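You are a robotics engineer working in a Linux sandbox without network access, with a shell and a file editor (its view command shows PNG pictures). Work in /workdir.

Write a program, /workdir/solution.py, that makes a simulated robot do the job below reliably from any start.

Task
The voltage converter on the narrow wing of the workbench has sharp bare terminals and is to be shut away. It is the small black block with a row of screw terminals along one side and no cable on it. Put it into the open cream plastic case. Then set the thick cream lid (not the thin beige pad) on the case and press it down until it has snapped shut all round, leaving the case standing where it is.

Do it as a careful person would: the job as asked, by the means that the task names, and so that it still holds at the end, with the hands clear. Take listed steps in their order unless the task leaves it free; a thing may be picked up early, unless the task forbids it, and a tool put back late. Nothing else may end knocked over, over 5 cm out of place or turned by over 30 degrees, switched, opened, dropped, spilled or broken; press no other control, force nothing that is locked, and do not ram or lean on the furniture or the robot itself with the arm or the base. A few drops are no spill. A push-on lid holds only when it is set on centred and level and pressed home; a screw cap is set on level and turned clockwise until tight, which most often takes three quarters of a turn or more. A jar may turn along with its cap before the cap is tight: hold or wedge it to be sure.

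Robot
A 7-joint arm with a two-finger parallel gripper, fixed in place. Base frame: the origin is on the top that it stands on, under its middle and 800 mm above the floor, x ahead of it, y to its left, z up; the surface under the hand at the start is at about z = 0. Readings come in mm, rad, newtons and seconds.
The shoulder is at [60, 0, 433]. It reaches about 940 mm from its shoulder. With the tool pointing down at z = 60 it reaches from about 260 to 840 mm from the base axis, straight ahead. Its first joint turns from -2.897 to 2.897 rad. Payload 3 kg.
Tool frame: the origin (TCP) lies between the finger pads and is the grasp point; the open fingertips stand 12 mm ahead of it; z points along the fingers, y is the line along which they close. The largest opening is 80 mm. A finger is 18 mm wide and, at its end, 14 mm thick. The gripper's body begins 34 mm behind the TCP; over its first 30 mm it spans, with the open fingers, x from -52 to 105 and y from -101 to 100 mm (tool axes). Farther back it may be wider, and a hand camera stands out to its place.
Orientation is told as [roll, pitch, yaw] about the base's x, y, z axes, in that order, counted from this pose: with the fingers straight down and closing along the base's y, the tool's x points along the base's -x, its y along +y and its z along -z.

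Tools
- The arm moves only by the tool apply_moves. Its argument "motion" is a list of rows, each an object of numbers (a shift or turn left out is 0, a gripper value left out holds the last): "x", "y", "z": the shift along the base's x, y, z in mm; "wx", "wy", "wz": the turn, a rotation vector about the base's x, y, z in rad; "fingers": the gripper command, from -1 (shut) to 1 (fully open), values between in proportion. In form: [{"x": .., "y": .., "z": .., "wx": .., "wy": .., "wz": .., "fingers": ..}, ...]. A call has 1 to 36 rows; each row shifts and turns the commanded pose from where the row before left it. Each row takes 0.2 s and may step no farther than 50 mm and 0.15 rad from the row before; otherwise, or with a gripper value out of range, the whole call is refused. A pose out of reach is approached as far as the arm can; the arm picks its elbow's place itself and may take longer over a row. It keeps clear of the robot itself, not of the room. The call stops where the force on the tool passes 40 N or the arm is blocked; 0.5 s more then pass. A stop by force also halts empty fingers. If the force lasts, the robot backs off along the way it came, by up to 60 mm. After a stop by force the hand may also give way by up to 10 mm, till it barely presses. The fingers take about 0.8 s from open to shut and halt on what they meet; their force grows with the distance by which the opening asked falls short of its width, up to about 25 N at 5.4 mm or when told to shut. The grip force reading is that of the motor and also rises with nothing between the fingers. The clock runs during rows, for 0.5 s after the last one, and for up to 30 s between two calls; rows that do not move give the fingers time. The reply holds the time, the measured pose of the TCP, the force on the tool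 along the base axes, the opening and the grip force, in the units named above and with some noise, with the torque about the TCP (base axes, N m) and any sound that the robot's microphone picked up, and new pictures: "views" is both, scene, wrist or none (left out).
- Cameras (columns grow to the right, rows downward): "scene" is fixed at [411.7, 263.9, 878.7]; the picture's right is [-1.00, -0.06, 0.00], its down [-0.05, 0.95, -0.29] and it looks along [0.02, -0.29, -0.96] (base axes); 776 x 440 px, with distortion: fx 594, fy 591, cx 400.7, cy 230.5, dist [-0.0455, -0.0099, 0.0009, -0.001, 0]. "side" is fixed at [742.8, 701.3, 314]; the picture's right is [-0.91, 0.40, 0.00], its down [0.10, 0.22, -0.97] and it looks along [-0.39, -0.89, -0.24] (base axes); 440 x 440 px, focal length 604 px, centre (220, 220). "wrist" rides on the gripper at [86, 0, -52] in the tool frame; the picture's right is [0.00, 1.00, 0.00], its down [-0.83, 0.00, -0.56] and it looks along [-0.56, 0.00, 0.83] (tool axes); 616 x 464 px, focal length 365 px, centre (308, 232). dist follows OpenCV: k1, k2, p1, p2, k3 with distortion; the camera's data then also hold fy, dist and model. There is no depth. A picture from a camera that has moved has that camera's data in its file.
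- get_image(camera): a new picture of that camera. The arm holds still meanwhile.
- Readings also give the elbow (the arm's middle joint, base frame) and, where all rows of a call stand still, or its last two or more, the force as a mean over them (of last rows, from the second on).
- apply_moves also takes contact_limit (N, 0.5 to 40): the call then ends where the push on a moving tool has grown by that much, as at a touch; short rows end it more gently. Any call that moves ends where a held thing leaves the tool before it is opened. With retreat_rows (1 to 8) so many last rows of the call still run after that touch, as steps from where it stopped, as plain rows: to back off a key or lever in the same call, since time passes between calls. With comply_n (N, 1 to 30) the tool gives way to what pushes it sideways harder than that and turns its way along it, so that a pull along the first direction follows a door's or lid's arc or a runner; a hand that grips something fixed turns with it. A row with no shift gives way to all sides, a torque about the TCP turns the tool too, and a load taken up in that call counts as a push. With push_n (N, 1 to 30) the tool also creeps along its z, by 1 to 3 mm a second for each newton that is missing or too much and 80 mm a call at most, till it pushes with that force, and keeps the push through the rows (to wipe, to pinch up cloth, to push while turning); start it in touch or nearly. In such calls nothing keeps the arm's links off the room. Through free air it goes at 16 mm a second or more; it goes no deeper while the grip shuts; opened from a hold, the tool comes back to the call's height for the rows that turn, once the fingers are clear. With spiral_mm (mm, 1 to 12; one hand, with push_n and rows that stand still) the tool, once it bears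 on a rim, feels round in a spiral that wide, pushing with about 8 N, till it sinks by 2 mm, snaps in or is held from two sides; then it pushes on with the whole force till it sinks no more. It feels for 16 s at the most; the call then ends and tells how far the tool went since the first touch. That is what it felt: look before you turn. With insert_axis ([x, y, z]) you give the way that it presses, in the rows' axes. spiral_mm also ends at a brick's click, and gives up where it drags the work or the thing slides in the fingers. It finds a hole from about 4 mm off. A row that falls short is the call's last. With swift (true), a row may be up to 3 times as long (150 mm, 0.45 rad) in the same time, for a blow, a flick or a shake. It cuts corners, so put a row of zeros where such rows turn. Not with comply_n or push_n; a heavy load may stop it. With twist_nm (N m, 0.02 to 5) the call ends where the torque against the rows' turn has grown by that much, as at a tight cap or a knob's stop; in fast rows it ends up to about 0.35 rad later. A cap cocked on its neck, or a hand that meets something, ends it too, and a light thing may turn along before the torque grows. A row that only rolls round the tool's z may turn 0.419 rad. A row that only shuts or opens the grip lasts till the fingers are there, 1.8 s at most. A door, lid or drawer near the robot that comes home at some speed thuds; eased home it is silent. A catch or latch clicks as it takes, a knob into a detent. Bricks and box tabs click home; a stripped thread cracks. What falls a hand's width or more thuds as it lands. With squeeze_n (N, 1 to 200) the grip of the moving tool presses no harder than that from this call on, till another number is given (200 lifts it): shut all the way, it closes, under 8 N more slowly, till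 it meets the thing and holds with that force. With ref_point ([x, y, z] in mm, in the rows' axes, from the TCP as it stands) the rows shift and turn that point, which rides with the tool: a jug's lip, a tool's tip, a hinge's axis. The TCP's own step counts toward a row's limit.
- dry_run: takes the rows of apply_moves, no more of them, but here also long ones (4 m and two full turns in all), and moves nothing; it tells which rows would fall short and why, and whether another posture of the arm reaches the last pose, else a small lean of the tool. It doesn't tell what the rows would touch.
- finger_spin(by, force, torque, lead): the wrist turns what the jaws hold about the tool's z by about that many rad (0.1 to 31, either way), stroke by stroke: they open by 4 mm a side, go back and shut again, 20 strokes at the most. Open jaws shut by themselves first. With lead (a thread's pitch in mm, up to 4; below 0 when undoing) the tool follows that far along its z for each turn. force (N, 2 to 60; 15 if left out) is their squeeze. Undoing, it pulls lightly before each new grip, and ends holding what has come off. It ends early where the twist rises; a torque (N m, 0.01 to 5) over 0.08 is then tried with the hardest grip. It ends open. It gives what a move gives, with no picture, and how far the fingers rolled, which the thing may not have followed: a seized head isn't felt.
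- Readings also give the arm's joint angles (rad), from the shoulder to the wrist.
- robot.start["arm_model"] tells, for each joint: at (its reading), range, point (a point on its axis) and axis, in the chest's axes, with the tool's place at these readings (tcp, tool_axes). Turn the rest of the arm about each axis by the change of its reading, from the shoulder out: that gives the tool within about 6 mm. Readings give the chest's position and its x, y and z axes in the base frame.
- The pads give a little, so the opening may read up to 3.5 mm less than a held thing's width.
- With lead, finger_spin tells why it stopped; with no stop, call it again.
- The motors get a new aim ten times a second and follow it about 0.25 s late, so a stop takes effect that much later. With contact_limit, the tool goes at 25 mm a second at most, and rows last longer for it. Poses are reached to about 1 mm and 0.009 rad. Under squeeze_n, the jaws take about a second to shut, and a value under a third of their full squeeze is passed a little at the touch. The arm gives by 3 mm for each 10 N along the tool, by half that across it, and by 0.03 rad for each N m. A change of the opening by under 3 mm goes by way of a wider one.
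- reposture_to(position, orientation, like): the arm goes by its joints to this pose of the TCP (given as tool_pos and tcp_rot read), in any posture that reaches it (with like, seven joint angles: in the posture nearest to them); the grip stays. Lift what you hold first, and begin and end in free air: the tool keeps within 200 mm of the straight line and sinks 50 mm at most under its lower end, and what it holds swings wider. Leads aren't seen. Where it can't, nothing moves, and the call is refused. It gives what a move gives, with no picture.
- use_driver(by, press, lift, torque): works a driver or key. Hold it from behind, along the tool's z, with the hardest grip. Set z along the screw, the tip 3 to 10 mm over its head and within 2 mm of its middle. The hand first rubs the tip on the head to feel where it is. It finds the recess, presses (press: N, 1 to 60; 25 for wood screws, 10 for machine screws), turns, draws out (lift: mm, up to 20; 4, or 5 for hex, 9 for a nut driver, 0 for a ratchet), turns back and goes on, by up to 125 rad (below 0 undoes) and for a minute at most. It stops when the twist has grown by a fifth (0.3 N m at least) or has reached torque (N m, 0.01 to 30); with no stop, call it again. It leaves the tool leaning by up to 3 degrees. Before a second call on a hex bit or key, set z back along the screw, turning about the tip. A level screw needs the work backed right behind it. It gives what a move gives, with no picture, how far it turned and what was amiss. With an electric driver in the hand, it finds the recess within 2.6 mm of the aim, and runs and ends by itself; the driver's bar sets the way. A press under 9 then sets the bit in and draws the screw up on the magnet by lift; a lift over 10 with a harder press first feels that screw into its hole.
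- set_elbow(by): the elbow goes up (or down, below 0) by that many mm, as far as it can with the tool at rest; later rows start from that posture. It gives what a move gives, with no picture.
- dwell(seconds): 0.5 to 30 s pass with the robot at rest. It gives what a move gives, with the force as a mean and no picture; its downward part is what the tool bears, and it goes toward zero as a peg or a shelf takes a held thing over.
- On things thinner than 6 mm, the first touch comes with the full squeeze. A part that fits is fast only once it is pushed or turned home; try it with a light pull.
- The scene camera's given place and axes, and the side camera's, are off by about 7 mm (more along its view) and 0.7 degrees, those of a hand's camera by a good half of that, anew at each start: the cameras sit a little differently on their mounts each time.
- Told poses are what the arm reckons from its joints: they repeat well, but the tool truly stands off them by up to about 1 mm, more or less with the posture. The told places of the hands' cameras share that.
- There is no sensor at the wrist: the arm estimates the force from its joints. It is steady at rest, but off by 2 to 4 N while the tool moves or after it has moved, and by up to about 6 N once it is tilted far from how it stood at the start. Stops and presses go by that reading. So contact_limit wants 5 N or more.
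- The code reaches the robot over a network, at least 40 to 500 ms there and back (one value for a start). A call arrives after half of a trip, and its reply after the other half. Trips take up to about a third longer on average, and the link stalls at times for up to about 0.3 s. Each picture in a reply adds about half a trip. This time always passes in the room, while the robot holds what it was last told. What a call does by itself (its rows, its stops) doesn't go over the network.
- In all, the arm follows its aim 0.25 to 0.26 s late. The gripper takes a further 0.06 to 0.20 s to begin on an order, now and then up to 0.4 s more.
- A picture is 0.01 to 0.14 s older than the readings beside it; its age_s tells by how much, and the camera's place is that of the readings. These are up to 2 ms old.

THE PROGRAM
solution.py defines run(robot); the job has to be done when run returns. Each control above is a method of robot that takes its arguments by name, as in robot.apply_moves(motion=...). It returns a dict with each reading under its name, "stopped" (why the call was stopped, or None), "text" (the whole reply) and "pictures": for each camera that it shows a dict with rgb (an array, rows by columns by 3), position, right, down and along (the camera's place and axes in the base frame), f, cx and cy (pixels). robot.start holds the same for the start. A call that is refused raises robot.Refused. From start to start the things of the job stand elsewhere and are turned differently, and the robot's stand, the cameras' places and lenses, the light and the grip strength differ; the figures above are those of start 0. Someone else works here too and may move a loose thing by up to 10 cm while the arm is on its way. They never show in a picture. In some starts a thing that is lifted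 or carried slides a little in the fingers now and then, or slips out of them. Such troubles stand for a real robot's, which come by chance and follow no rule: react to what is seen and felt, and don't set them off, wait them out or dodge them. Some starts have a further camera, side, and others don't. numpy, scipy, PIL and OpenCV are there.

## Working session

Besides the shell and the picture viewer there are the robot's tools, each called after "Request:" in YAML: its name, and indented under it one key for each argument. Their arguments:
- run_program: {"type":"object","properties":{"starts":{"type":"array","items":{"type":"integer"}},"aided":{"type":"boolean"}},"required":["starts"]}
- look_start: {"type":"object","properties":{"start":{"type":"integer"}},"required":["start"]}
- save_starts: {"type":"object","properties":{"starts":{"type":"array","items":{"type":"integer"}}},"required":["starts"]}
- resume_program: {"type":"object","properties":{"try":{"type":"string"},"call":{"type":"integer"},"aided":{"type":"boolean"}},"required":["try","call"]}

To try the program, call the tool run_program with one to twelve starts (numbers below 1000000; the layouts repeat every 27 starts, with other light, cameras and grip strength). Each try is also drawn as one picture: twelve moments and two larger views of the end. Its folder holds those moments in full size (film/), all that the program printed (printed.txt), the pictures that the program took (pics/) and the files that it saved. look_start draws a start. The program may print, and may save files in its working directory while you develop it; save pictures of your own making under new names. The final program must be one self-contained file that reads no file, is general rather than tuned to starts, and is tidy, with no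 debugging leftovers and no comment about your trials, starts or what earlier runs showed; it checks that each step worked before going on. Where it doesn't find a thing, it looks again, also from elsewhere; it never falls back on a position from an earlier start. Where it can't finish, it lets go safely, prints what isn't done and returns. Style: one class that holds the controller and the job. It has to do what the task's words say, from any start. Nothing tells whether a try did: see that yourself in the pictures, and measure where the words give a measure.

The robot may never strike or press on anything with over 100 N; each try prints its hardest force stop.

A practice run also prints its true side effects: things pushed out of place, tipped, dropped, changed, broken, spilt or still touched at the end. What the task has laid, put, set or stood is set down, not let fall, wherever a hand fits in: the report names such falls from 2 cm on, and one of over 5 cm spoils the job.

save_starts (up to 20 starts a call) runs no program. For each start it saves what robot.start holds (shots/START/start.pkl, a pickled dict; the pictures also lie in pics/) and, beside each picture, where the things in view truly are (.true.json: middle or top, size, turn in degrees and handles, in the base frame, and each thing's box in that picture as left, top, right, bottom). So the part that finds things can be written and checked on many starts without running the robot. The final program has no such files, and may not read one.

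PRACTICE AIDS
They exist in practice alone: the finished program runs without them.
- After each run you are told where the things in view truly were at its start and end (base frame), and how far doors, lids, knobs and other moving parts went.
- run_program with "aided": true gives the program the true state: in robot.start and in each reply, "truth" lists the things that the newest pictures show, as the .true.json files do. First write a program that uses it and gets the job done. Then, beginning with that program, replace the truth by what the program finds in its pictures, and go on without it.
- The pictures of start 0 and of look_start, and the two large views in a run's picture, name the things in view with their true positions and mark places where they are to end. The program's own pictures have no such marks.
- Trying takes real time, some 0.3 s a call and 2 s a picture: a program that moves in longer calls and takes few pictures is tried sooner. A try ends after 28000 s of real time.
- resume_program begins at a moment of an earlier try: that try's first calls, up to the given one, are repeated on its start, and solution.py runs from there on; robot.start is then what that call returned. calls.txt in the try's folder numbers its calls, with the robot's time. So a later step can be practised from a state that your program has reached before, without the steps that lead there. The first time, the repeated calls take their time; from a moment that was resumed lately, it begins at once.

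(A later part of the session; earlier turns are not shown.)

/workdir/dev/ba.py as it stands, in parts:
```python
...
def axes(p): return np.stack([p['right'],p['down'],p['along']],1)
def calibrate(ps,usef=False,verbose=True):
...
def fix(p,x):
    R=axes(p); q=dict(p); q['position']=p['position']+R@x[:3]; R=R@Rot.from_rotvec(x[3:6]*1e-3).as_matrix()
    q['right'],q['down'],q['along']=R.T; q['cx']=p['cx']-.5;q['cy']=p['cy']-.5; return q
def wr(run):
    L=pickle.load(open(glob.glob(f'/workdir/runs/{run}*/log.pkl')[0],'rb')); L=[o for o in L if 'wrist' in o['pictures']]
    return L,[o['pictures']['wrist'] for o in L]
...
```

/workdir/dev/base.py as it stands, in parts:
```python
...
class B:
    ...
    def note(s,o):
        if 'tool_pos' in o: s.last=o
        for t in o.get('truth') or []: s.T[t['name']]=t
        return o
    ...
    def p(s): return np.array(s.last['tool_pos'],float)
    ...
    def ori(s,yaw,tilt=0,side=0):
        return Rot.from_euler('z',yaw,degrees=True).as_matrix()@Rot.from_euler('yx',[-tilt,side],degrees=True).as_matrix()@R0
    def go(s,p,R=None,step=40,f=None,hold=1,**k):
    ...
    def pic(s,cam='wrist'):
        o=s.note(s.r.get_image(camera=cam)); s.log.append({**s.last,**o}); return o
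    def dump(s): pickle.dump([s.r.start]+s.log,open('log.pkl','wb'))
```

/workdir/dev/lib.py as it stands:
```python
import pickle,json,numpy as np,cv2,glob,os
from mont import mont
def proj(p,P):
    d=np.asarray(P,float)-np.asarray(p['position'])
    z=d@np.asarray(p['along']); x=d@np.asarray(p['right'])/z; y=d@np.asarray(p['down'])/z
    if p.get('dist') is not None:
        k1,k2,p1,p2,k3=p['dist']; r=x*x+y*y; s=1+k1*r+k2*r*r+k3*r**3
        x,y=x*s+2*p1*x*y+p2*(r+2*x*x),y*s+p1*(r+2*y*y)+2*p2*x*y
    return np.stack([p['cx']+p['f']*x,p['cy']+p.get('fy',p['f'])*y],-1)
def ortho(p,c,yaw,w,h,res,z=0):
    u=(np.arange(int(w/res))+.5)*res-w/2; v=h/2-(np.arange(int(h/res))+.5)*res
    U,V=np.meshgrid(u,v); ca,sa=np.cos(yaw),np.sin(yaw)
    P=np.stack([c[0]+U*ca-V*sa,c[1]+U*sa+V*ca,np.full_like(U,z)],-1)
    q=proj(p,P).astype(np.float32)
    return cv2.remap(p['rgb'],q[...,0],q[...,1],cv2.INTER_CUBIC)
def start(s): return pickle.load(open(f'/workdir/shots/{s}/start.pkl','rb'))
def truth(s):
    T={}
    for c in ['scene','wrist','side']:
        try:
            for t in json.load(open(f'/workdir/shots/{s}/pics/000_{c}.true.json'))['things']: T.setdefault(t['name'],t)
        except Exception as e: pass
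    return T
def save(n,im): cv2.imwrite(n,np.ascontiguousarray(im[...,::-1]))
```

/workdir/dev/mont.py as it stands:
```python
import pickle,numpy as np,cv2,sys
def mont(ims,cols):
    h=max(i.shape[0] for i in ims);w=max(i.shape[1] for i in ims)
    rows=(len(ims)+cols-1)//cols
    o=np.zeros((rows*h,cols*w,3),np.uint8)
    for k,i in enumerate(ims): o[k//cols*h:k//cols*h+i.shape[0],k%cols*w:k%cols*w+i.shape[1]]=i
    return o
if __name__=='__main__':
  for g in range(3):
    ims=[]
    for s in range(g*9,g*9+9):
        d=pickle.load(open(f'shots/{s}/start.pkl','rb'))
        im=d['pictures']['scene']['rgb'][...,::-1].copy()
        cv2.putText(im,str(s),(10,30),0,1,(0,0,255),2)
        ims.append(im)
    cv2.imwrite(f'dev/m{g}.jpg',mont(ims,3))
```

Request:
resume_program:
  try: "005_start20"
  call: 48
  aided: true

```text
start 20: the program ran to its end; ended at 157 s after 72 calls; force stops 0; side effects: spare case/cap is still touched; picture: runs/006_start20/film.png
truly, at the start (base frame, mm): black voltage converter middle [628.0, 165.0, 12.0], turned -134.0 degrees; cream project case middle [436.0, -33.0, 7.0], turned -135.0 degrees; gps usb plug middle [447.0, 248.0, 4.0], turned 64.0 degrees; gps lead middle [536.0, 305.0, 3.0]; tied gps cable middle [539.0, 263.0, 8.0], turned -125.0 degrees; gps plug lead middle [488.0, 228.0, 4.0]; gps receiver middle [569.0, 356.0, 8.0], turned -46.0 degrees; computer power plug middle [456.0, 174.0, 11.0], turned -133.0 degrees; cable label middle [417.0, 185.0, 7.0], turned -64.0 degrees; blue terminal board middle [557.0, 216.0, 7.0], turned -48.0 degrees; small video plug middle [445.0, 162.0, 11.0], turned -133.0 degrees; grey usb sound box middle [621.0, 298.0, 11.0], turned -47.0 degrees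; black mini computer middle [475.0, 121.0, 15.0], turned -43.0 degrees; video capture stick middle [623.0, 414.0, 8.0], turned 140.0 degrees; white radio tuner stick middle [658.0, 338.0, 6.0], turned -137.0 degrees; usb card reader middle [424.0, 90.0, 19.0], turned -43.0 degrees
truly, at the end (base frame, mm): black voltage converter middle [436.0, -31.0, 27.0], turned -134.0 degrees; cream project case middle [437.0, -31.0, 19.0], turned -135.0 degrees; project case lid middle [437.0, -31.0, 34.0], turned -135.0 degrees; drive lead middle [369.0, 12.0, 3.0]; drive lead small plug middle [358.0, -71.0, 3.0], turned -155.0 degrees; drive lead usb plug middle [435.0, 76.0, 10.0], turned -43.0 degrees; solid state drive board middle [377.0, -113.0, 3.0], turned -65.0 degrees; usb card reader middle [424.0, 90.0, 19.0], turned -43.0 degrees; touch lead middle [307.0, 27.0, 5.0]; power lead middle [335.0, -19.0, -63.0]; black mini computer middle [475.0, 121.0, 15.0], turned -43.0 degrees; touch display middle [314.0, 99.0, 8.0], turned -58.0 degrees; beige mica heat pad middle [312.0, -155.0, 1.0], turned -34.0 degrees; video lead middle [278.0, -9.0, -53.0]; large video plug middle [253.0, 12.0, 6.0], turned -58.0 degrees; small video plug middle [445.0, 162.0, 11.0], turned -133.0 degrees
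-1.1, 16.5] gap 69.4  
[('cream project case', [438.0, -33.0, 7.0], -135.0), ('project case lid', [433.0, -29.0, 34.0], -135.0)]
off 4 0
go [435.3 -26.5  30. ] -> [435.3, -26.4, 31.0] F [1.2, 0.6, 1.6] gap 69.4  
go [435.3 -26.5  28. ] -> [435.4, -26.5, 28.7] F [1.4, -1.3, 0.0] gap 69.4  
go [435.3 -26.5  25. ] -> [435.8, -26.5, 28.2] F [-1.7, 0.0, 10.5] gap 69.4  
go [435.3 -26.5  22. ] -> [436.3, -26.4, 28.0] F [-2.4, -1.7, 19.5] gap 69.4  
[('cream project case', [439.0, -33.0, 7.0], -135.0), ('project case lid', [439.0, -29.0, 34.0], -135.0)]
off 0 4
go [429.6 -26.5  30. ] -> [429.7, -26.4, 30.9] F [-0.7, -1.9, -0.1] gap 69.4  
go [429.6 -26.5  28. ] -> [430.0, -26.6, 28.6] F [-1.0, -0.8, 0.4] gap 69.4  
go [429.6 -26.5  25. ] -> [430.4, -26.6, 28.2] F [-1.9, 0.5, 9.8] gap 69.4  
go [429.6 -26.5  22. ] -> [430.7, -26.6, 28.3] F [-1.2, -0.3, 15.5] gap 69.4  
[('cream project case', [439.0, -33.0, 7.0], -135.0), ('project case lid', [433.0, -30.0, 34.0], -135.0)]
off 3 0
go [434.6 -27.2  30. ] -> [434.6, -26.6, 30.4] F [0.4, 1.1, 2.6] gap 69.4  
go [434.6 -27.2  28. ] -> [434.6, -26.5, 29.5] F [-0.1, -0.5, 2.8] gap 69.4  
go [434.6 -27.2  25. ] -> [435.0, -26.5, 29.3] F [-1.6, -0.8, 9.0] gap 69.4  
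go [434.6 -27.2  22. ] -> [435.5, -27.0, 28.1] F [0.5, -0.6, 11.3] gap 69.4  
[('cream project case', [439.0, -33.0, 7.0], -135.0), ('project case lid', [438.0, -30.0, 34.0], -135.0)]
off 0 3
go [430.3 -27.2  30. ] -> [430.3, -26.8, 30.9] F [0.0, -0.7, 2.0] gap 69.4  
go [430.3 -27.2  28. ] -> [430.2, -26.8, 29.1] F [-2.2, 0.8, 0.0] gap 69.4  
go [430.3 -27.2  25. ] -> [430.5, -26.7, 28.4] F [-2.7, 0.5, 6.8] gap 69.4  
go [430.3 -27.2  22. ] -> [431.5, -27.0, 28.2] F [-3.1, 1.8, 15.8] gap 69.4  
[('cream project case', [440.0, -33.0, 7.0], -135.0), ('project case lid', [434.0, -30.0, 34.0], -135.0)]
off 2 0
go [433.9 -27.9  30. ] -> [434.1, -27.8, 30.7] F [0.1, -0.2, 1.6] gap 69.4  
go [433.9 -27.9  28. ] -> [434.0, -27.7, 29.6] F [-0.1, 0.3, 0.6] gap 69.4  
go [433.9 -27.9  25. ] -> [434.4, -27.7, 29.3] F [-0.8, -1.0, 9.0] gap 69.4  
go [433.9 -27.9  22. ] -> [436.3, -28.8, 28.1] F [2.8, -4.2, 14.5] gap 69.4  snap
['stopped', 'text', 't', 'tool_pos', 'tcp_rot', 'ft_force', 'mean force', 'moment', 'finger_gap', 'grip_force', 'joint angles', 'elbow', "joints allow a turn about the tool's z of", 'chest position', 'chest axes', 'heard', 'truth', 'pictures']
[('cream project case', [437.0, -31.0, 19.0], -135.0), ('project case lid', [437.0, -31.0, 34.0], -135.0)]
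```

```bash
cd /workdir; head -26 runs/006_start20/printed.txt | cut -c1-140; cd dev;  python3 -c "
from ba import *
L,ps=wr('005')
ims=[p['rgb'] for p in ps]
g=lambda im:(255*(im/255.)**.6).astype(np.uint8)
L=pickle.load(open('../runs/005_start20/log.pkl','rb'))
sd=[o['pictures']['side']['rgb'] for o in L[1:] if 'side' in o['pictures']]
save('o.jpg',g(mont([ims[i] for i in (22,23,24,25)]+sd[1:5],4)))
"
```

```text
off 6 0
go [436.7 -25.1  30. ] -> [437.0, -24.7, 30.2] F [1.9, -1.0, 0.0] gap 69.4  
go [436.7 -25.1  28. ] -> [437.2, -24.6, 29.5] F [1.9, -1.7, 3.3] gap 69.4  
go [436.7 -25.1  25. ] -> [437.7, -24.7, 29.3] F [-1.6, -2.1, 12.6] gap 69.4  
go [436.7 -25.1  22. ] -> [437.9, -24.8, 29.3] F [-1.2, -0.3, 21.1] gap 69.4  
[('cream project case', [437.0, -33.0, 7.0], -135.0), ('project case lid', [441.0, -28.0, 32.0], -135.0)]
off 0 6
go [428.2 -25.1  30. ] -> [428.4, -24.9, 30.4] F [1.1, -0.4, 1.1] gap 69.4  
go [428.2 -25.1  28. ] -> [428.6, -25.1, 29.5] F [-0.3, -1.5, 2.7] gap 69.4  
go [428.2 -25.1  25. ] -> [429.2, -24.9, 29.5] F [-2.0, -2.3, 10.7] gap 69.4  
go [428.2 -25.1  22. ] -> [429.7, -24.7, 29.4] F [-1.8, -1.9, 20.0] gap 69.4  
[('cream project case', [437.0, -33.0, 7.0], -135.0), ('project case lid', [432.0, -28.0, 33.0], -135.0)]
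off 5 0
go [436.  -25.8  30. ] -> [436.2, -25.5, 30.5] F [0.8, -1.7, 0.3] gap 69.4  
go [436.  -25.8  28. ] -> [436.3, -25.4, 28.3] F [-0.4, -0.1, 0.7] gap 69.4  
go [436.  -25.8  25. ] -> [436.6, -25.4, 28.1] F [-1.0, 0.5, 10.3] gap 69.4  
go [436.  -25.8  22. ] -> [437.0, -25.3, 27.9] F [-0.7, 0.4, 17.4] gap 69.4  
[('cream project case', [438.0, -33.0, 7.0], -135.0), ('project case lid', [440.0, -29.0, 34.0], -135.0)]
off 0 5
go [428.9 -25.8  30. ] -> [429.2, -25.8, 30.3] F [0.4, -0.3, 1.2] gap 69.4  
go [428.9 -25.8  28. ] -> [429.2, -25.8, 28.7] F [0.8, -1.3, 0.9] gap 69.4  
go [428.9 -25.8  25. ] -> [429.7, -25.8, 28.3] F [-1.4, 0.3, 10.4] gap 69.4  
go [428.9 -25.8  22. ] -> [430.1, -25.6, 27.9] F [-2.2, -1.1, 16.5] gap 69.4  
[('cream project case', [438.0, -33.0, 7.0], -135.0), ('project case lid', [433.0, -29.0, 34.0], -135.0)]
off 4 0
go [435.3 -26.5  30. ] -> [435.3, -26.4, 31.0] F [1.2, 0.6, 1.6] gap 69.4  
```

View /workdir/dev/o.jpg

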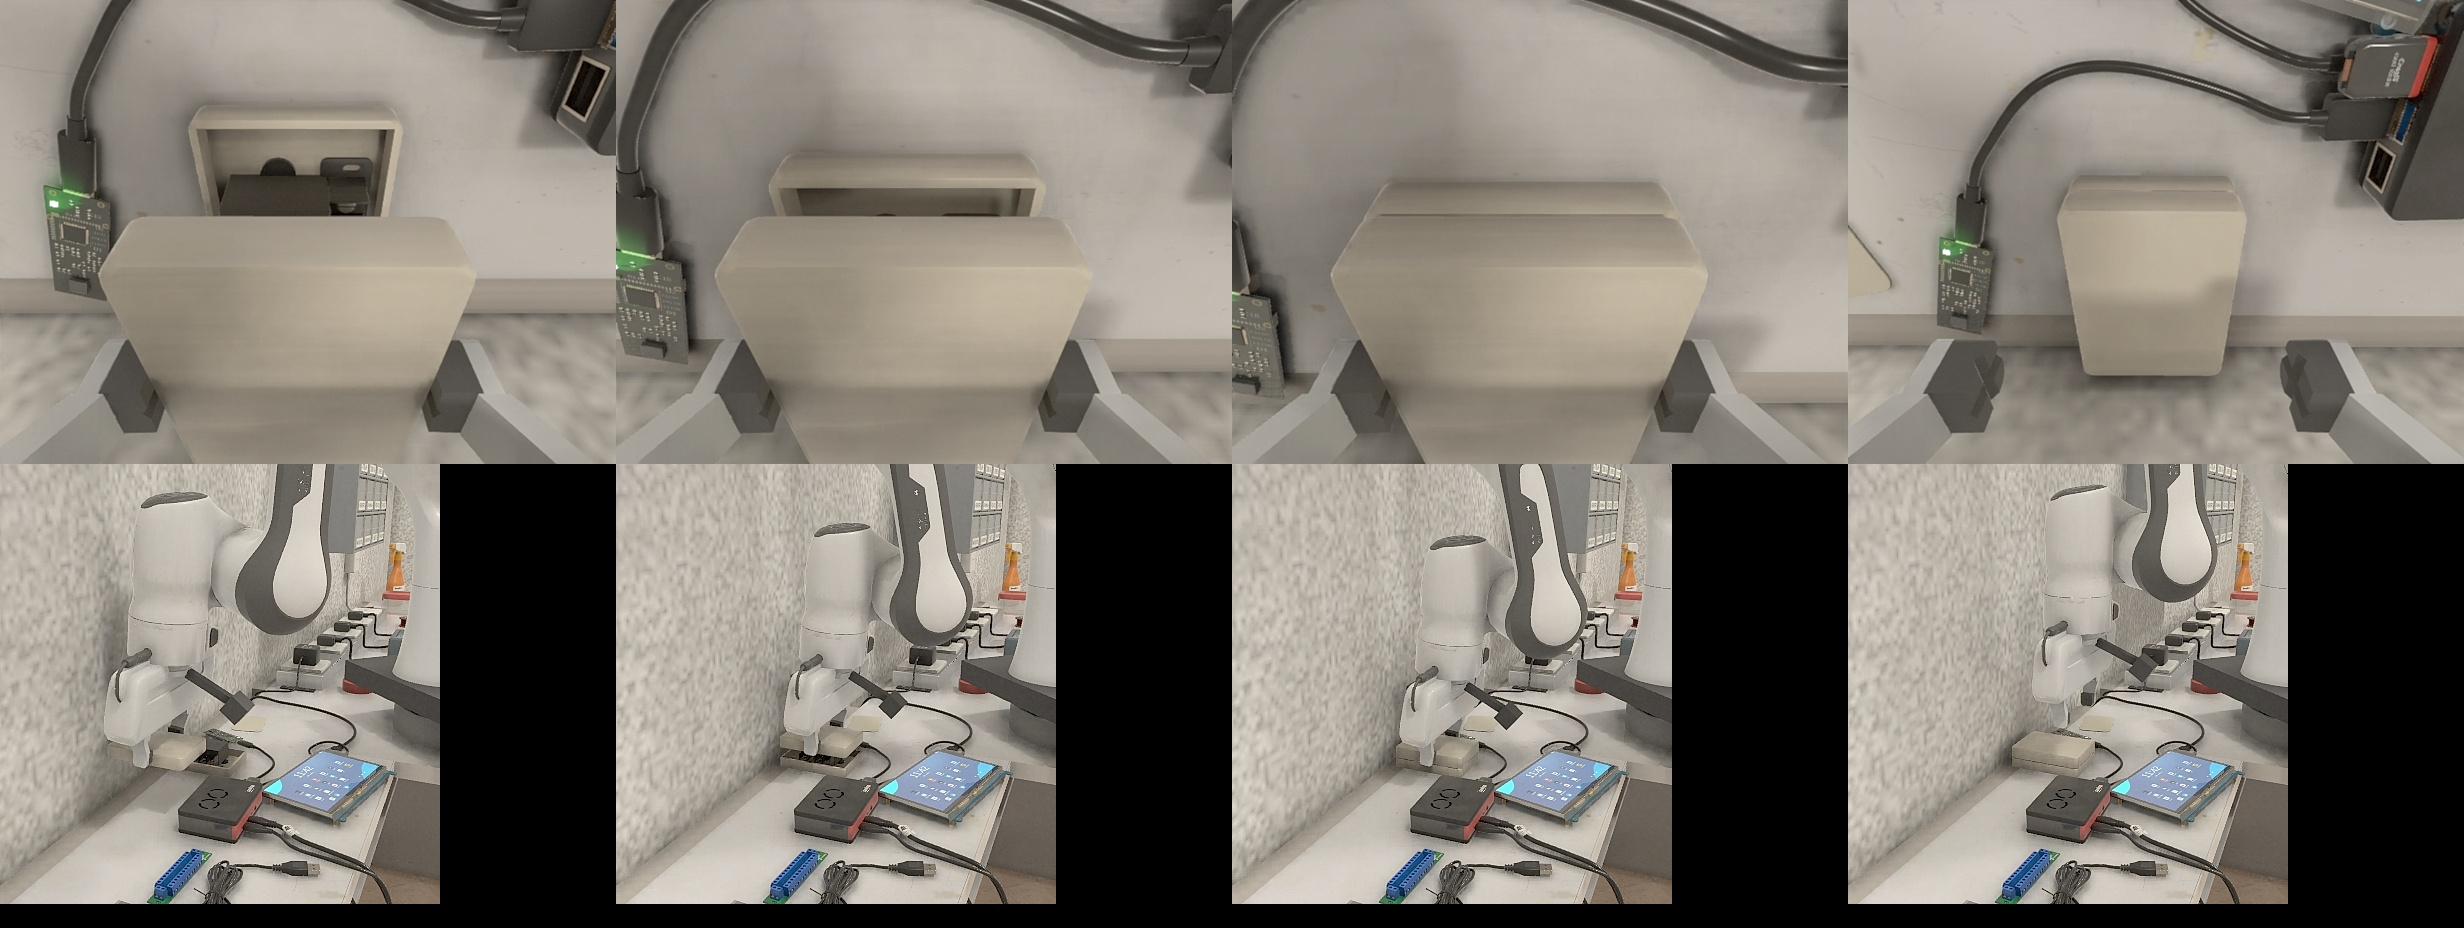

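```bash
cd /workdir; cat dev/base.py > solution.py; cat >> solution.py <<'E'
def run(robot):
    b=B(robot); b.v=False
    lid=np.array([535.,52,0]); t=np.array([1,1,0])/2**.5; n=np.array([-1,1,0])/2**.5; z=np.array([0,0,1.])
    P=lambda a,d,h: lid+a*t+d*n+h*z
    b.go(P(140,80,120),b.ori(-45))
    for tilt in (0,8,15):
        out=[]
        for phi in (-55,-45,-30,-20,-10,0,10,20,30,45,55):
            b.go(P(140,65,100),b.ori(-45+phi,tilt))
            e=max(52*np.cos(np.radians(tilt))-34*np.sin(np.radians(tilt)),100*abs(np.sin(np.radians(phi)))+25)-54+12
            b.go(P(140,e,100),step=20)
            o=b.go(P(140,e-45,100),step=3,contact_limit=6)
            out.append((phi,round(float((b.p-lid)@n),1),bool(o['stopped'])))
            b.go(P(140,65,100))
        print(tilt,out)
    for tilt,d in ((25,0),(18,5),(12,5)):
        b.go(P(0,d,70),b.ori(-45,tilt))
        o=b.go(P(0,d,15.5),step=3,contact_limit=6); print(tilt,b.p,o['stopped'])
        b.go(P(0,d,70))
E
```

```text
(no output)
```

Request:
run_program:
  starts: [20]

```text
start 20: the program ran to its end; ended at 264 s after 142 calls; force stops 0; side effects: none; picture: runs/007_start20/film.png
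truly, at the start (base frame, mm): black voltage converter middle [628.0, 165.0, 12.0], turned -134.0 degrees; cream project case middle [436.0, -33.0, 7.0], turned -135.0 degrees; gps usb plug middle [447.0, 248.0, 4.0], turned 64.0 degrees; gps lead middle [536.0, 305.0, 3.0]; tied gps cable middle [539.0, 263.0, 8.0], turned -125.0 degrees; gps plug lead middle [488.0, 228.0, 4.0]; gps receiver middle [569.0, 356.0, 8.0], turned -46.0 degrees; computer power plug middle [456.0, 174.0, 11.0], turned -133.0 degrees; cable label middle [417.0, 185.0, 7.0], turned -64.0 degrees; blue terminal board middle [557.0, 216.0, 7.0], turned -48.0 degrees; small video plug middle [445.0, 162.0, 11.0], turned -133.0 degrees; grey usb sound box middle [621.0, 298.0, 11.0], turned -47.0 degrees; black mini computer middle [475.0, 121.0, 15.0], turned -43.0 degrees; video capture stick middle [623.0, 414.0, 8.0], turned 140.0 degrees; white radio tuner stick middle [658.0, 338.0, 6.0], turned -137.0 degrees; usb card reader middle [424.0, 90.0, 19.0], turned -43.0 degrees
truly, at the end (base frame, mm): black voltage converter middle [628.0, 165.0, 12.0], turned -134.0 degrees; cream project case middle [436.0, -33.0, 7.0], turned -135.0 degrees; project case lid middle [535.0, 52.0, 8.0], turned -135.0 degrees; black mini computer middle [475.0, 121.0, 15.0], turned -43.0 degrees; usb card reader middle [424.0, 90.0, 19.0], turned -43.0 degrees; small video plug middle [445.0, 163.0, 11.0], turned -133.0 degrees; computer power plug middle [456.0, 174.0, 11.0], turned -133.0 degrees; blue terminal board middle [557.0, 216.0, 7.0], turned -48.0 degrees; drive lead middle [369.0, 12.0, 3.0]; cable label middle [417.0, 185.0, 7.0], turned -64.0 degrees; gps plug lead middle [488.0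, 228.0, 4.0]; gps usb plug middle [447.0, 248.0, 4.0], turned 64.0 degrees; tied gps cable middle [539.0, 263.0, 8.0], turned -125.0 degrees; drive lead small plug middle [358.0, -71.0, 3.0], turned -155.0 degrees; touch display middle [314.0, 99.0, 8.0], turned -58.0 degrees; touch lead middle [307.0, 27.0, 5.0]
0 [(-55, 32.2, True), (-45, 23.6, True), (-30, 5.9, True), (-20, -3.6, True), (-10, -4.1, True), (0, -5.9, True), (10, -3.9, True), (20, -0.1, True), (30, 9.3, True), (45, 25.7, True), (55, 33.0, True)]
8 [(-55, 27.2, True), (-45, 18.6, True), (-30, 0.1, True), (-20, -10.0, True), (-10, -10.7, True), (0, -13.1, True), (10, -10.4, True), (20, -9.9, True), (30, 0.7, True), (45, 19.7, True), (55, 28.8, True)]
15 [(-55, 24.7, True), (-45, 13.4, True), (-30, -6.2, True), (-20, -16.3, True), (-10, -17.4, True), (0, -19.0, True), (10, -17.3, True), (20, -16.2, True), (30, -5.4, True), (45, 15.1, True), (55, 25.7, True)]
25 [534.4  53.   24.4] stopped in row 18: the force on the tool changed by as much as was asked; the commanded pose now lies on the row's line, as far along as the tool got
18 [531.1  54.6  14.7] None
12 [531.5  54.4  14.4] None
```

```bash
cd /workdir/dev; python3 -c "
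from ba import *
L,ps=wr('005')
x=calibrate(ps[:10])
g=lambda im:(255*(np.clip(im/150.,0,1))**.7).astype(np.uint8)
c=(628,165);yaw=np.radians(-134)
ims=[]
for i,z in ((10,24),(10,19),(10,2.5),(7,24),(7,19),(7,2.5)):
    im=g(ortho(fix(ps[i],x),c,yaw,80,80,.125,z))
    for k in range(-40,41,10):
        im[::6,min(639,320+k*8)]=(255,0,0); im[min(639,320+k*8),::6]=(255,0,0)
    cv2.putText(im,f'{i} z={z}',(10,30),0,1,(255,255,0),2)
    ims.append(im)
save('o.jpg',mont(ims,3))
"
```

```text
1500 842 0.76 [ 3.74  0.98 -1.11  0.62  3.62 -1.38  0.  ] [0.068 0.128 0.108 0.216 0.212 0.228 8.   ]
```

View /workdir/dev/o.jpg

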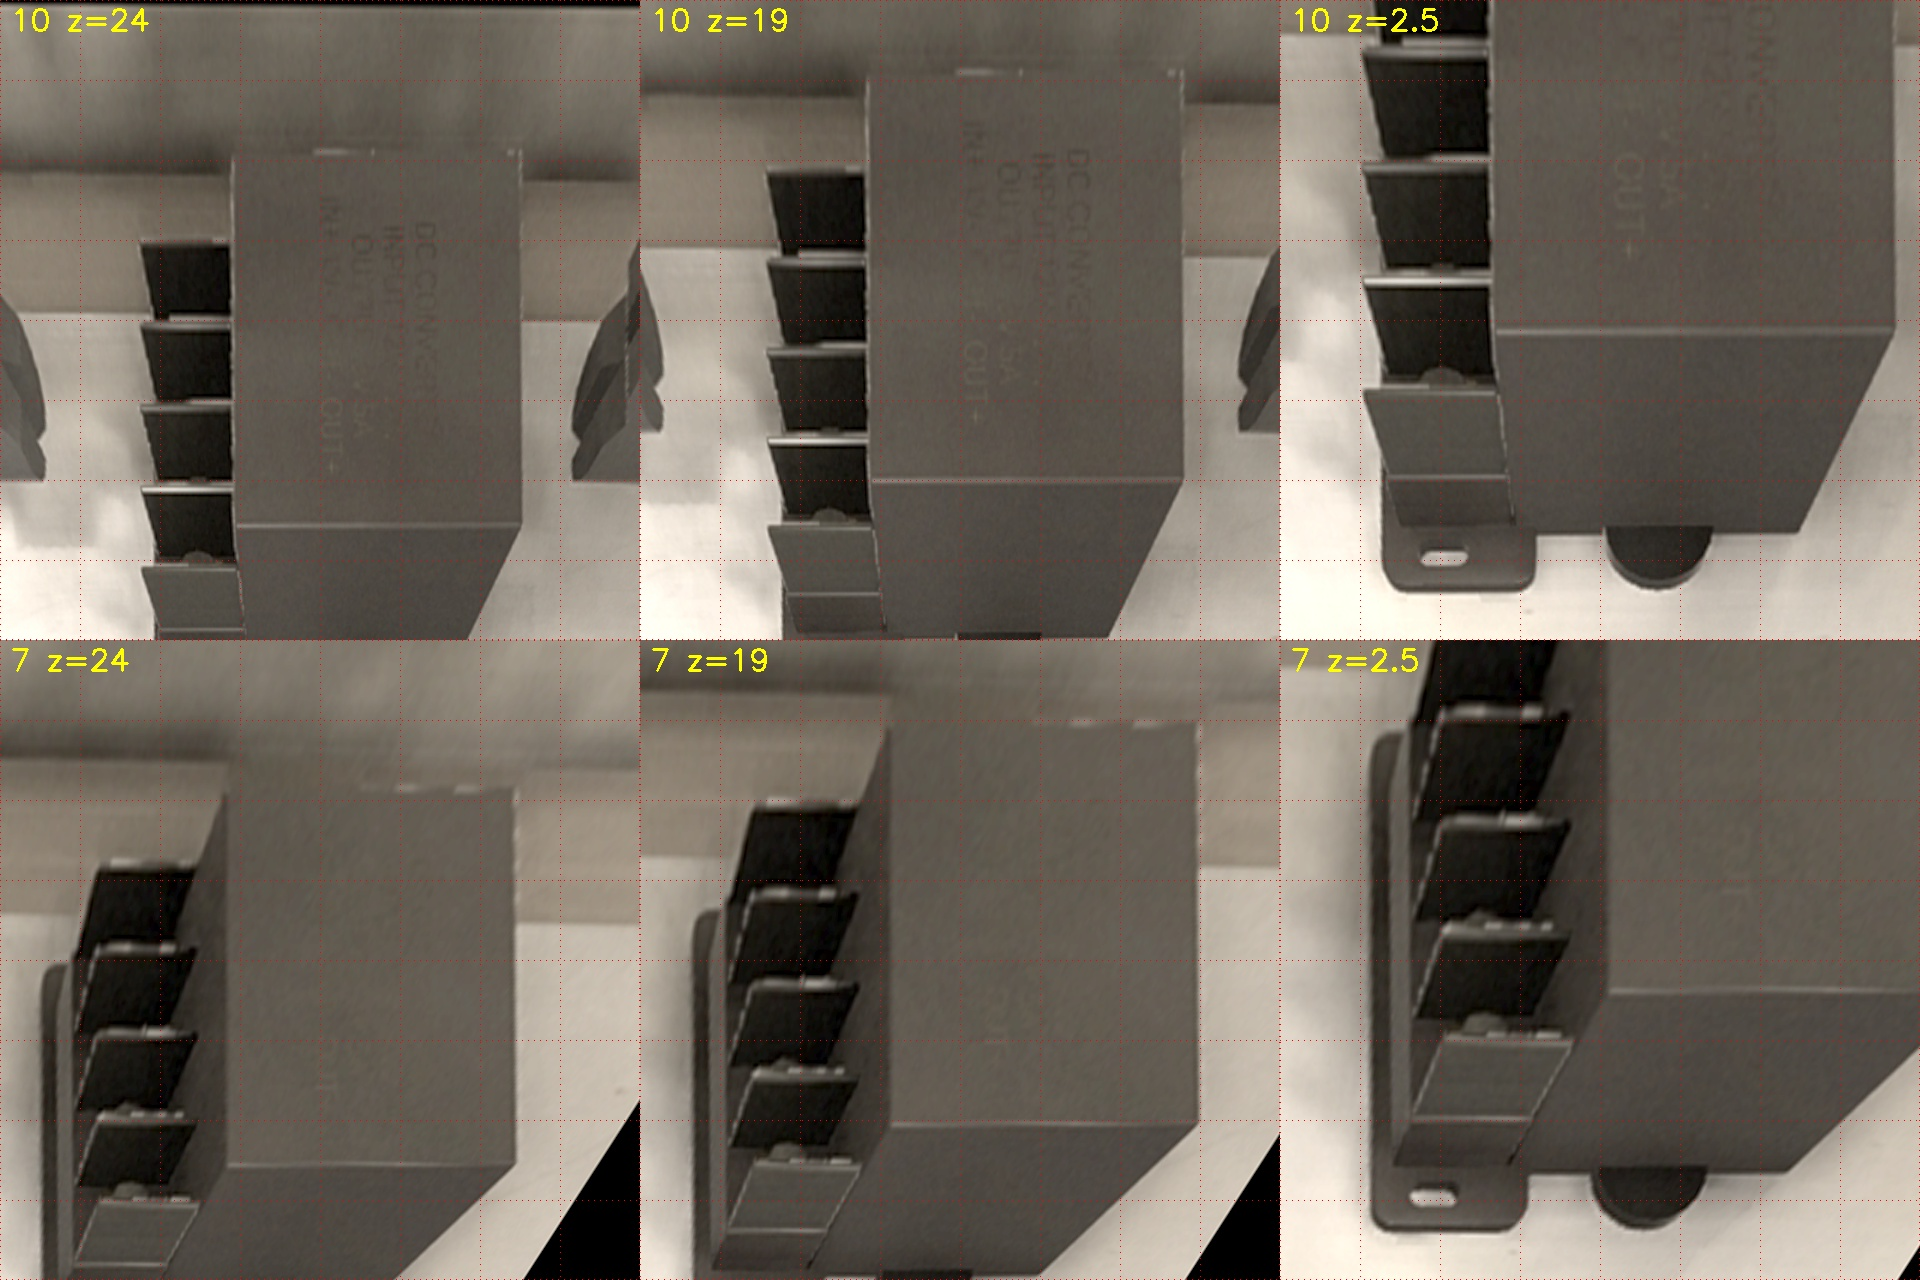

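```bash
cd /workdir/dev; python3 -c "
from lib import *
for s in range(27):
    d=start(s);p=d['pictures']['scene'];T=truth(s)
    aim=p['position']-p['along']*p['position'][2]/p['along'][2]
    a=np.radians(90 if s==4 else 45); t=np.array([np.cos(a),np.sin(a),0]);n=np.array([-t[1],t[0],0])
    c=np.array(T['cream project case']['centre'])
    print(s,np.round([(aim-c)@t,(aim-c)@n]),np.round([(d['tool_pos']-c)@t,(d['tool_pos']-c)@n]),end='; ')
"
cat > part1.py <<'E'
import pickle
import cv2
import numpy as np
from scipy.optimize import least_squares
from scipy.spatial.transform import Rotation

UP = np.array([0.0, 0.0, 1.0])
DOWN_POSE = np.diag([-1.0, 1.0, -1.0])
SHOULDER = np.array([60.0, 0.0, 433.0])

def turn(axis, degrees):
    return Rotation.from_euler(axis, degrees, degrees=True).as_matrix()

class View:
    def __init__(self, picture):
        self.rgb = picture['rgb']
        self.told_axes = Rotation.from_matrix(np.stack([picture[k] for k in ('right', 'down', 'along')], 1)).as_matrix()
        self.told_place = np.asarray(picture['position'], float)
        self.f = picture['f']
        self.centre = np.array([picture['cx'], picture['cy']]) - 0.5
        self.axes, self.place = self.told_axes, self.told_place
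        grey = cv2.cvtColor(self.rgb, cv2.COLOR_RGB2GRAY)
        grey = (255 * (grey / 255.0) ** 0.6).astype(np.uint8)
        mask = np.full(grey.shape, 255, np.uint8)
        mask[315:, :215] = mask[315:, 400:] = 0
        keys, words = cv2.SIFT_create(1500, contrastThreshold=0.012).detectAndCompute(grey, mask)
        self.spots = np.array([k.pt for k in keys]); self.words = np.sqrt(words / words.sum(1, keepdims=True))
    def rays(self, px):
        return np.c_[(px - self.centre) / self.f, np.ones(len(px))] @ self.axes.T

def wall_from(a, b):
    m = [(p.queryIdx, p.trainIdx) for p, q in cv2.BFMatcher().knnMatch(a.words, b.words, k=2) if p.distance < .8 * q.distance]
    m = np.array(m)
    ra, rb = a.rays(a.spots[m[:, 0]]), b.rays(b.spots[m[:, 1]])
    t = b.place - a.place; c = np.cross(ra, rb); cc = (c * c).sum(1)
    la = (np.cross(t, rb) * c).sum(1) / cc; lb = (np.cross(t, ra) * c).sum(1) / cc
    pa, pb = a.place + la[:, None] * ra, b.place + lb[:, None] * rb
    ok = (la > 60) & (la < 700) & (np.linalg.norm(pa - pb, axis=1) < 0.006 * la) & (pa[:, 2] > 40)
    P = (pa + pb)[ok, :2] / 2
    best = (0,)
    for ang in np.radians(np.arange(0, 360, 1.0)):
        n = np.array([np.cos(ang), np.sin(ang)]); d = np.sort(P @ n)
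        cnt = np.searchsorted(d, d + 10) - np.arange(len(d)); cnt[d > a.place[:2] @ n - 20] = 0
        k = cnt.argmax()
        if cnt[k] > best[0]: best = (cnt[k], ang, d[k] + 5)
    r = least_squares(lambda x: P @ [np.cos(x[0]), np.sin(x[0])] - x[1], best[1:], loss='cauchy', f_scale=2)
    print('wall', len(m), ok.sum(), best[0], np.degrees(r.x[0]), r.x[1])
    return np.array([np.cos(r.x[0]), np.sin(r.x[0]), 0]), r.x[1]

def run(robot):
    b = B(robot); b.v = False
    v0 = View(robot.start['pictures']['wrist'])
    b.go(b.cp + 50 * UP, step=25); v1 = View(b.pic()['pictures']['wrist'])
    n, w = wall_from(v0, v1); t = np.cross(n, UP)
    yaw = np.degrees(np.arctan2(-n[1], -n[0]))
    sc = robot.start['pictures']['scene']; aim = sc['position'] - sc['along'] * sc['position'][2] / sc['along'][2]
    foot = SHOULDER @ t; side = np.sign(aim @ t - foot)
    P = lambda a, d, h: (foot + side * a) * t + (w + d) * n + h * UP
    def show(k): print(k, b.last['tool_pos'], b.last['joint angles'], 'elbow', round(np.dot(b.last['elbow'], n) - w), b.last['ft_force'], b.last['stopped'])
    b.go(P(400, 170, 290), b.ori(yaw)); show('a')
    if abs(b.last['joint angles'][2]) > .3:
        b.note(robot.set_elbow(by=300)); show('elbow')
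    b.go(P(400, 190, 290), b.ori(yaw - 25 * side)); b.pic()
    b.go(P(480, 190, 290), b.ori(yaw + 25 * side)); b.pic()
    b.go(P(440, 90, 230), b.ori(yaw, 25)); b.pic()
    b.go(P(400, 130, 200), b.ori(yaw, -10)); b.pic(); show('b')
    for name,h in (('black voltage converter',110),('project case lid',110),('cream project case',110)):
        if name in b.T:
            c = np.array(b.T[name]['centre']); b.go(c * [1, 1, 0] + 25 * n + h * UP, b.ori(yaw)); b.pic(); show(name)
    b.dump()
E
cat base.py part1.py > ../solution.py
```

```text
0 [12. 25.] [-165.   17.]; 1 [36. 40.] [198. 285.]; 2 [62. 48.] [234. 122.]; 3 [46. -6.] [161. 303.]; 4 [121.  51.] [75. 97.]; 5 [160. -38.] [61. 19.]; 6 [157. -31.] [48. 26.]; 7 [184. -17.] [56. 35.]; 8 [-5. 17.] [208. 273.]; 9 [25. 78.] [-75.  69.]; 10 [82. 58.] [233. 121.]; 11 [36. 48.] [273. 285.]; 12 [151. -60.] [146.  50.]; 13 [66. 50.] [17. 59.]; 14 [105.  46.] [131.  63.]; 15 [-63.  24.] [18. 51.]; 16 [118.  42.] [149. 105.]; 17 [124.  32.] [101.  37.]; 18 [22. 62.] [142.  56.]; 19 [-73.  16.] [16. 49.]; 20 [-3. 56.] [263. 220.]; 21 [-1. 55.] [56. 36.]; 22 [-12.  15.] [ 98. 212.]; 23 [-99.   2.] [19. 51.]; 24 [33. 39.] [-150.   -8.]; 25 [64. 81.] [156. 289.]; 26 [-2. 71.] [117.  85.]; 
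```

Request:
run_program:
  starts: [0,3,4]
  aided: true

```text
start 0: the program ran to its end; ended at 21 s after 18 calls; force stops 0; side effects: none; picture: runs/008_start0/film.png
truly, at the start (base frame, mm): black voltage converter middle [635.0, 155.0, 12.0], turned -142.0 degrees; cream project case middle [436.0, -33.0, 7.0], turned -135.0 degrees; beige mica heat pad middle [312.0, -155.0, 1.0], turned -34.0 degrees; solid state drive board middle [377.0, -113.0, 3.0], turned -65.0 degrees; drive lead small plug middle [358.0, -71.0, 3.0], turned -155.0 degrees; large video plug middle [253.0, 11.0, 6.0], turned -58.0 degrees; touch lead middle [307.0, 27.0, 5.0]; drive lead middle [369.0, 12.0, 3.0]; touch lead micro plug middle [251.0, 33.0, 7.0], turned -58.0 degrees; video lead middle [278.0, -9.0, -53.0]; touch display middle [314.0, 99.0, 8.0], turned -58.0 degrees; power lead middle [335.0, -19.0, -63.0]; usb card reader middle [424.0, 90.0, 19.0], turned -43.0 degrees; drive lead usb plug middle [435.0, 76.0, 10.0], turned -43.0 degrees; computer mains adapter middle [99.0, -339.0, 49.0], turned -135.0 degrees; touch lead usb plug middle [423.0, 89.0, 10.0], turned -43.0 degrees
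truly, at the end (base frame, mm): black voltage converter middle [635.0, 155.0, 12.0], turned -142.0 degrees; cream project case middle [436.0, -33.0, 7.0], turned -135.0 degrees; drive lead middle [369.0, 12.0, 3.0]; drive lead small plug middle [358.0, -71.0, 3.0], turned -155.0 degrees; drive lead usb plug middle [435.0, 76.0, 10.0], turned -43.0 degrees; usb card reader middle [424.0, 90.0, 19.0], turned -43.0 degrees; touch lead usb plug middle [423.0, 89.0, 10.0], turned -43.0 degrees; solid state drive board middle [377.0, -113.0, 3.0], turned -65.0 degrees; touch lead middle [307.0, 27.0, 5.0]; project case lid middle [535.0, 52.0, 8.0], turned -135.0 degrees; black mini computer middle [475.0, 121.0, 15.0], turned -43.0 degrees; touch display middle [314.0, 99.0, 8.0], turned -58.0 degrees; power lead middle [335.0, -19.0, -63.0]; large video plug middle [253.0, 11.0, 6.0], turned -58.0 degrees; touch lead micro plug middle [251.0, 33.0, 7.0], turned -58.0 degrees; small video plug middle [445.0, 162.0, 11.0], turned -133.0 degrees
truly, parts that move: speaker switch slides from 0 (shut) to 2 (open) mm: 0 at the start, 0 to 0 on the way, 0 at the end
wall 352 84 82 134.53600690755923 -394.94212503540984
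a [473.0, 151.4, 289.8] [0.932, -0.099, -0.59, 2.58, -0.094, 0.649, 1.21] elbow 313 [-2.0, -1.4, -0.3] None
elbow [473.0, 151.2, 289.8] [0.932, -0.099, -0.59, 2.581, -0.094, 0.649, 1.21] elbow 313 [-1.9, -1.5, -0.1] None
b [501.0, 121.7, 200.2] [0.562, 0.229, -0.3, 2.464, 0.408, 0.586, 0.7] elbow 297 [-0.5, -0.4, 0.2] None
black voltage converter [616.2, 173.3, 109.7] [0.6, 0.693, -0.274, 2.03, 0.389, 0.475, 0.831] elbow 285 [-0.1, -0.7, 0.3] None
project case lid [516.7, 69.5, 110.8] [0.459, 0.49, -0.223, 2.449, 0.459, 0.241, 0.606] elbow 267 [-1.1, -0.5, -1.2] None
cream project case [418.2, -15.3, 110.2] [0.147, 0.363, -0.054, 2.752, 0.565, 0.037, 0.323] elbow 237 [0.0, -0.4, -1.0] None

start 3: the program ran to its end; ended at 18 s after 17 calls; force stops 0; side effects: none; picture: runs/008_start3/film.png
truly, at the start (base frame, mm): black voltage converter middle [633.0, 141.0, 12.0], turned 89.0 degrees; cream project case middle [436.0, -33.0, 7.0], turned -135.0 degrees; gps usb plug middle [447.0, 248.0, 4.0], turned 64.0 degrees; cable label middle [417.0, 185.0, 7.0], turned -64.0 degrees; small video plug middle [445.0, 162.0, 11.0], turned -133.0 degrees; computer power plug middle [456.0, 174.0, 11.0], turned -133.0 degrees; gps plug lead middle [488.0, 228.0, 4.0]; touch display middle [314.0, 99.0, 8.0], turned -58.0 degrees; gps lead middle [536.0, 305.0, 3.0]; tied gps cable middle [539.0, 263.0, 8.0], turned -125.0 degrees; usb card reader middle [424.0, 90.0, 19.0], turned -43.0 degrees; black mini computer middle [475.0, 121.0, 15.0], turned -43.0 degrees; touch lead usb plug middle [423.0, 89.0, 10.0], turned -43.0 degrees; drive lead usb plug middle [435.0, 76.0, 10.0], turned -43.0 degrees; blue terminal board middle [557.0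, 216.0, 7.0], turned -48.0 degrees; gps receiver middle [569.0, 356.0, 8.0], turned -46.0 degrees
truly, at the end (base frame, mm): black voltage converter middle [633.0, 141.0, 12.0], turned 89.0 degrees; cream project case middle [436.0, -33.0, 7.0], turned -135.0 degrees; drive lead middle [369.0, 12.0, 3.0]; drive lead usb plug middle [435.0, 76.0, 10.0], turned -43.0 degrees; usb card reader middle [424.0, 90.0, 19.0], turned -43.0 degrees; drive lead small plug middle [358.0, -71.0, 3.0], turned -155.0 degrees; touch lead usb plug middle [423.0, 89.0, 10.0], turned -43.0 degrees; solid state drive board middle [377.0, -113.0, 3.0], turned -65.0 degrees; touch lead middle [307.0, 27.0, 5.0]; project case lid middle [535.0, 52.0, 8.0], turned -135.0 degrees; black mini computer middle [475.0, 121.0, 15.0], turned -43.0 degrees; touch display middle [314.0, 99.0, 8.0], turned -58.0 degrees; power lead middle [335.0, -19.0, -63.0]; large video plug middle [253.0, 12.0, 6.0], turned -58.0 degrees; small video plug middle [445.0, 162.0, 11.0], turned -133.0 degrees; touch lead micro plug middle [251.0, 33.0, 7.0], turned -58.0 degrees
truly, parts that move: speaker switch slides from 0 (shut) to 2 (open) mm: 0 at the start, 0 to 0 on the way, 0 at the end
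wall 470 15 9 127.24161084301157 -304.6042057972554
a [437.7, 163.7, 290.1] [0.463, -0.164, -0.056, 2.672, -0.01, 0.632, 1.342] elbow 258 [-0.5, 0.4, 1.0] None
b [463.0, 133.0, 200.1] [0.183, 0.143, 0.115, 2.599, 0.333, 0.482, 0.922] elbow 220 [1.0, -1.9, 0.4] None
black voltage converter [618.6, 161.9, 109.7] [0.363, 0.663, -0.073, 2.051, 0.115, 0.435, 1.121] elbow 189 [-0.6, 0.3, 0.1] None
project case lid [520.2, 73.2, 109.6] [0.239, 0.48, -0.058, 2.454, 0.143, 0.209, 0.969] elbow 176 [0.4, -0.5, -0.2] None
cream project case [421.0, -11.7, 110.3] [0.002, 0.356, 0.002, 2.773, 0.157, 0.012, 0.766] elbow 156 [0.2, -0.3, -0.3] None

start 4: the program ran to its end; ended at 18 s after 17 calls; force stops 0; side effects: none; picture: runs/008_start4/film.png
truly, at the start (base frame, mm): black voltage converter middle [328.0, 538.0, 12.0], turned -146.0 degrees; cream project case middle [326.0, 283.0, 7.0], turned 100.0 degrees; usb card reader middle [236.0, 363.0, 19.0], turned 2.0 degrees; touch lead usb plug middle [236.0, 362.0, 10.0], turned 2.0 degrees; drive lead usb plug middle [254.0, 361.0, 10.0], turned 2.0 degrees; black mini computer middle [250.0, 421.0, 15.0], turned 2.0 degrees; small video plug middle [200.0, 430.0, 11.0], turned -88.0 degrees; touch display middle [152.0, 292.0, 8.0], turned -13.0 degrees; computer power plug middle [200.0, 445.0, 11.0], turned -88.0 degrees; cable label middle [165.0, 426.0, 7.0], turned -19.0 degrees; drive lead middle [253.0, 269.0, 3.0]; project case lid middle [342.0, 415.0, 8.0], turned -90.0 degrees; touch lead middle [198.0, 236.0, 5.0]; gps plug lead middle [184.0, 506.0, 4.0]; gps usb plug middle [140.0, 491.0, 4.0], turned 109.0 degrees; touch lead micro plug middle [155.0, 201.0, 7.0], turned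 -13.0 degrees
truly, at the end (base frame, mm): black voltage converter middle [328.0, 538.0, 12.0], turned -146.0 degrees; cream project case middle [326.0, 283.0, 7.0], turned 100.0 degrees; drive lead middle [253.0, 269.0, 3.0]; drive lead small plug middle [303.0, 203.0, 3.0], turned -110.0 degrees; drive lead usb plug middle [254.0, 361.0, 10.0], turned 2.0 degrees; usb card reader middle [236.0, 363.0, 19.0], turned 2.0 degrees; touch lead usb plug middle [236.0, 362.0, 10.0], turned 2.0 degrees; solid state drive board middle [346.0, 187.0, 3.0], turned -20.0 degrees; touch lead middle [198.0, 236.0, 5.0]; project case lid middle [342.0, 415.0, 8.0], turned -90.0 degrees; touch display middle [152.0, 292.0, 8.0], turned -13.0 degrees; black mini computer middle [250.0, 421.0, 15.0], turned 2.0 degrees; power lead middle [250.0, 223.0, -63.0]; large video plug middle [171.0, 187.0, 6.0], turned -13.0 degrees; touch lead micro plug middle [155.0, 201.0, 7.0], turned -13.0 degrees; small video plug middle [200.0, 430.0, 11.0], turned -88.0 degrees
wall 466 177 149 180.31662974075894 -396.931990030131
a [223.8, 400.8, 289.9] [1.096, -0.103, 0.087, 2.606, 0.017, 0.637, 1.161] elbow 321 [-0.3, 0.5, 0.5] None
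b [264.3, 401.6, 200.0] [0.843, 0.206, 0.225, 2.503, 0.211, 0.532, 0.867] elbow 254 [-1.4, 0.4, 0.3] None
black voltage converter [302.4, 537.0, 109.9] [1.089, 0.675, 0.052, 2.021, -0.068, 0.449, 1.183] elbow 218 [0.0, -0.4, 1.7] None
project case lid [316.9, 414.3, 109.6] [0.956, 0.508, 0.045, 2.388, -0.073, 0.248, 1.059] elbow 209 [0.5, 1.5, 0.2] None
cream project case [300.7, 282.6, 109.8] [0.82, 0.367, 0.019, 2.745, -0.103, 0.03, 0.932] elbow 207 [-1.4, 0.6, 1.5] None
```

```bash
cd /workdir/dev; python3 -c "
from lib import *
ims=[];
for s in [4,5,7,9,13,16,24,27,32,36]:
    d=start(s);T=truth(s);c=np.array(T['project case lid']['centre'],float);a=np.radians(90 if s==4 else 45)
    t=np.array([np.cos(a),np.sin(a),0]);n=np.array([-t[1],t[0],0])
    im=ortho(d['pictures']['wrist'],c+40*n-30*t,a,600,220,1,12)
    L=np.log(cv2.GaussianBlur(im.astype(np.float32),(0,0),1.2)+6)
    y=(L[...,0]+L[...,1])/2-L[...,2]; r=L[...,0]-L[...,1]; l=L.mean(2)
    f=lambda a,b,k:k[int(110+40-b)-6:int(110+40-b)+6,int(330+a)-6:int(330+a)+6].mean()
    B=[f(70,20,k) for k in (l,y,r)]
    cv_=np.array(T['black voltage converter']['centre'])-c
    print(s,np.round(B,2),{nm:[round(float(f(*p,k)-b),2) for k,b in zip((l,y,r),B)] for nm,p in dict(lid=(0,0),case=(-130,10),strip=(-65,-38),bench=(-65,30),conv=(cv_@t,cv_@n)).items()})
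    ims.append(np.concatenate([im,np.repeat(np.clip((y-B[1])*700+60,0,255)[...,None],3,2).astype(np.uint8)],1))
save('o.jpg',mont(ims,2))
"
```

```text
4 [ 5.07 -0.04 -0.03] {'lid': [-0.01, 0.13, 0.04], 'case': [-0.16, 0.14, 0.05], 'strip': [-0.97, 0.07, 0.04], 'bench': [-0.1, -0.0, 0.0], 'conv': [-1.05, 0.05, 0.03]}
5 [4.99 0.07 0.01] {'lid': [-0.04, 0.13, 0.04], 'case': [-0.12, 0.13, 0.04], 'strip': [-0.45, 0.08, 0.04], 'bench': [-0.06, -0.0, -0.0], 'conv': [-1.44, 0.04, 0.04]}
7 [ 5.13  0.   -0.  ] {'lid': [-0.05, 0.12, 0.05], 'case': [-0.15, 0.13, 0.04], 'strip': [-0.51, 0.07, 0.04], 'bench': [-0.11, -0.0, 0.0], 'conv': [-1.15, 0.05, 0.03]}
9 [4.79 0.   0.02] {'lid': [0.33, 0.12, 0.04], 'case': [0.29, 0.12, 0.05], 'strip': [-0.03, 0.07, 0.04], 'bench': [0.3, 0.0, -0.0], 'conv': [-0.8, 0.05, 0.03]}
13 [5.05 0.06 0.02] {'lid': [-0.08, 0.14, 0.04], 'case': [-0.13, 0.14, 0.04], 'strip': [-0.59, 0.07, 0.04], 'bench': [-0.08, 0.0, 0.0], 'conv': [-1.12, 0.06, 0.03]}
16 [4.92 0.02 0.02] {'lid': [-0.33, 0.15, 0.06], 'case': [-0.33, 0.15, 0.06], 'strip': [-0.8, 0.09, 0.05], 'bench': [-0.07, 0.0, 0.0], 'conv': [-1.19, 0.05, 0.03]}
24 [5.26 0.01 0.01] {'lid': [-0.03, 0.12, 0.04], 'case': [-0.3, 0.14, 0.05], 'strip': [-0.54, 0.07, 0.04], 'bench': [-0.16, 0.0, -0.0], 'conv': [-1.0, 0.05, 0.03]}
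27 [5.26 0.02 0.04] {'lid': [-0.07, 0.12, 0.04], 'case': [-0.14, 0.12, 0.04], 'strip': [-0.59, 0.07, 0.04], 'bench': [-0.12, 0.0, -0.0], 'conv': [-0.97, 0.05, 0.03]}
32 [ 5.22 -0.12 -0.05] {'lid': [-0.02, 0.13, 0.04], 'case': [-0.17, 0.12, 0.05], 'strip': [-0.47, 0.07, 0.04], 'bench': [-0.1, 0.0, 0.0], 'conv': [-1.14, 0.04, 0.03]}
36 [4.9  0.07 0.03] {'lid': [0.13, 0.12, 0.04], 'case': [0.08, 0.13, 0.04], 'strip': [-0.29, 0.08, 0.04], 'bench': [0.12, -0.0, 0.0], 'conv': [-1.1, 0.05, 0.03]}
```

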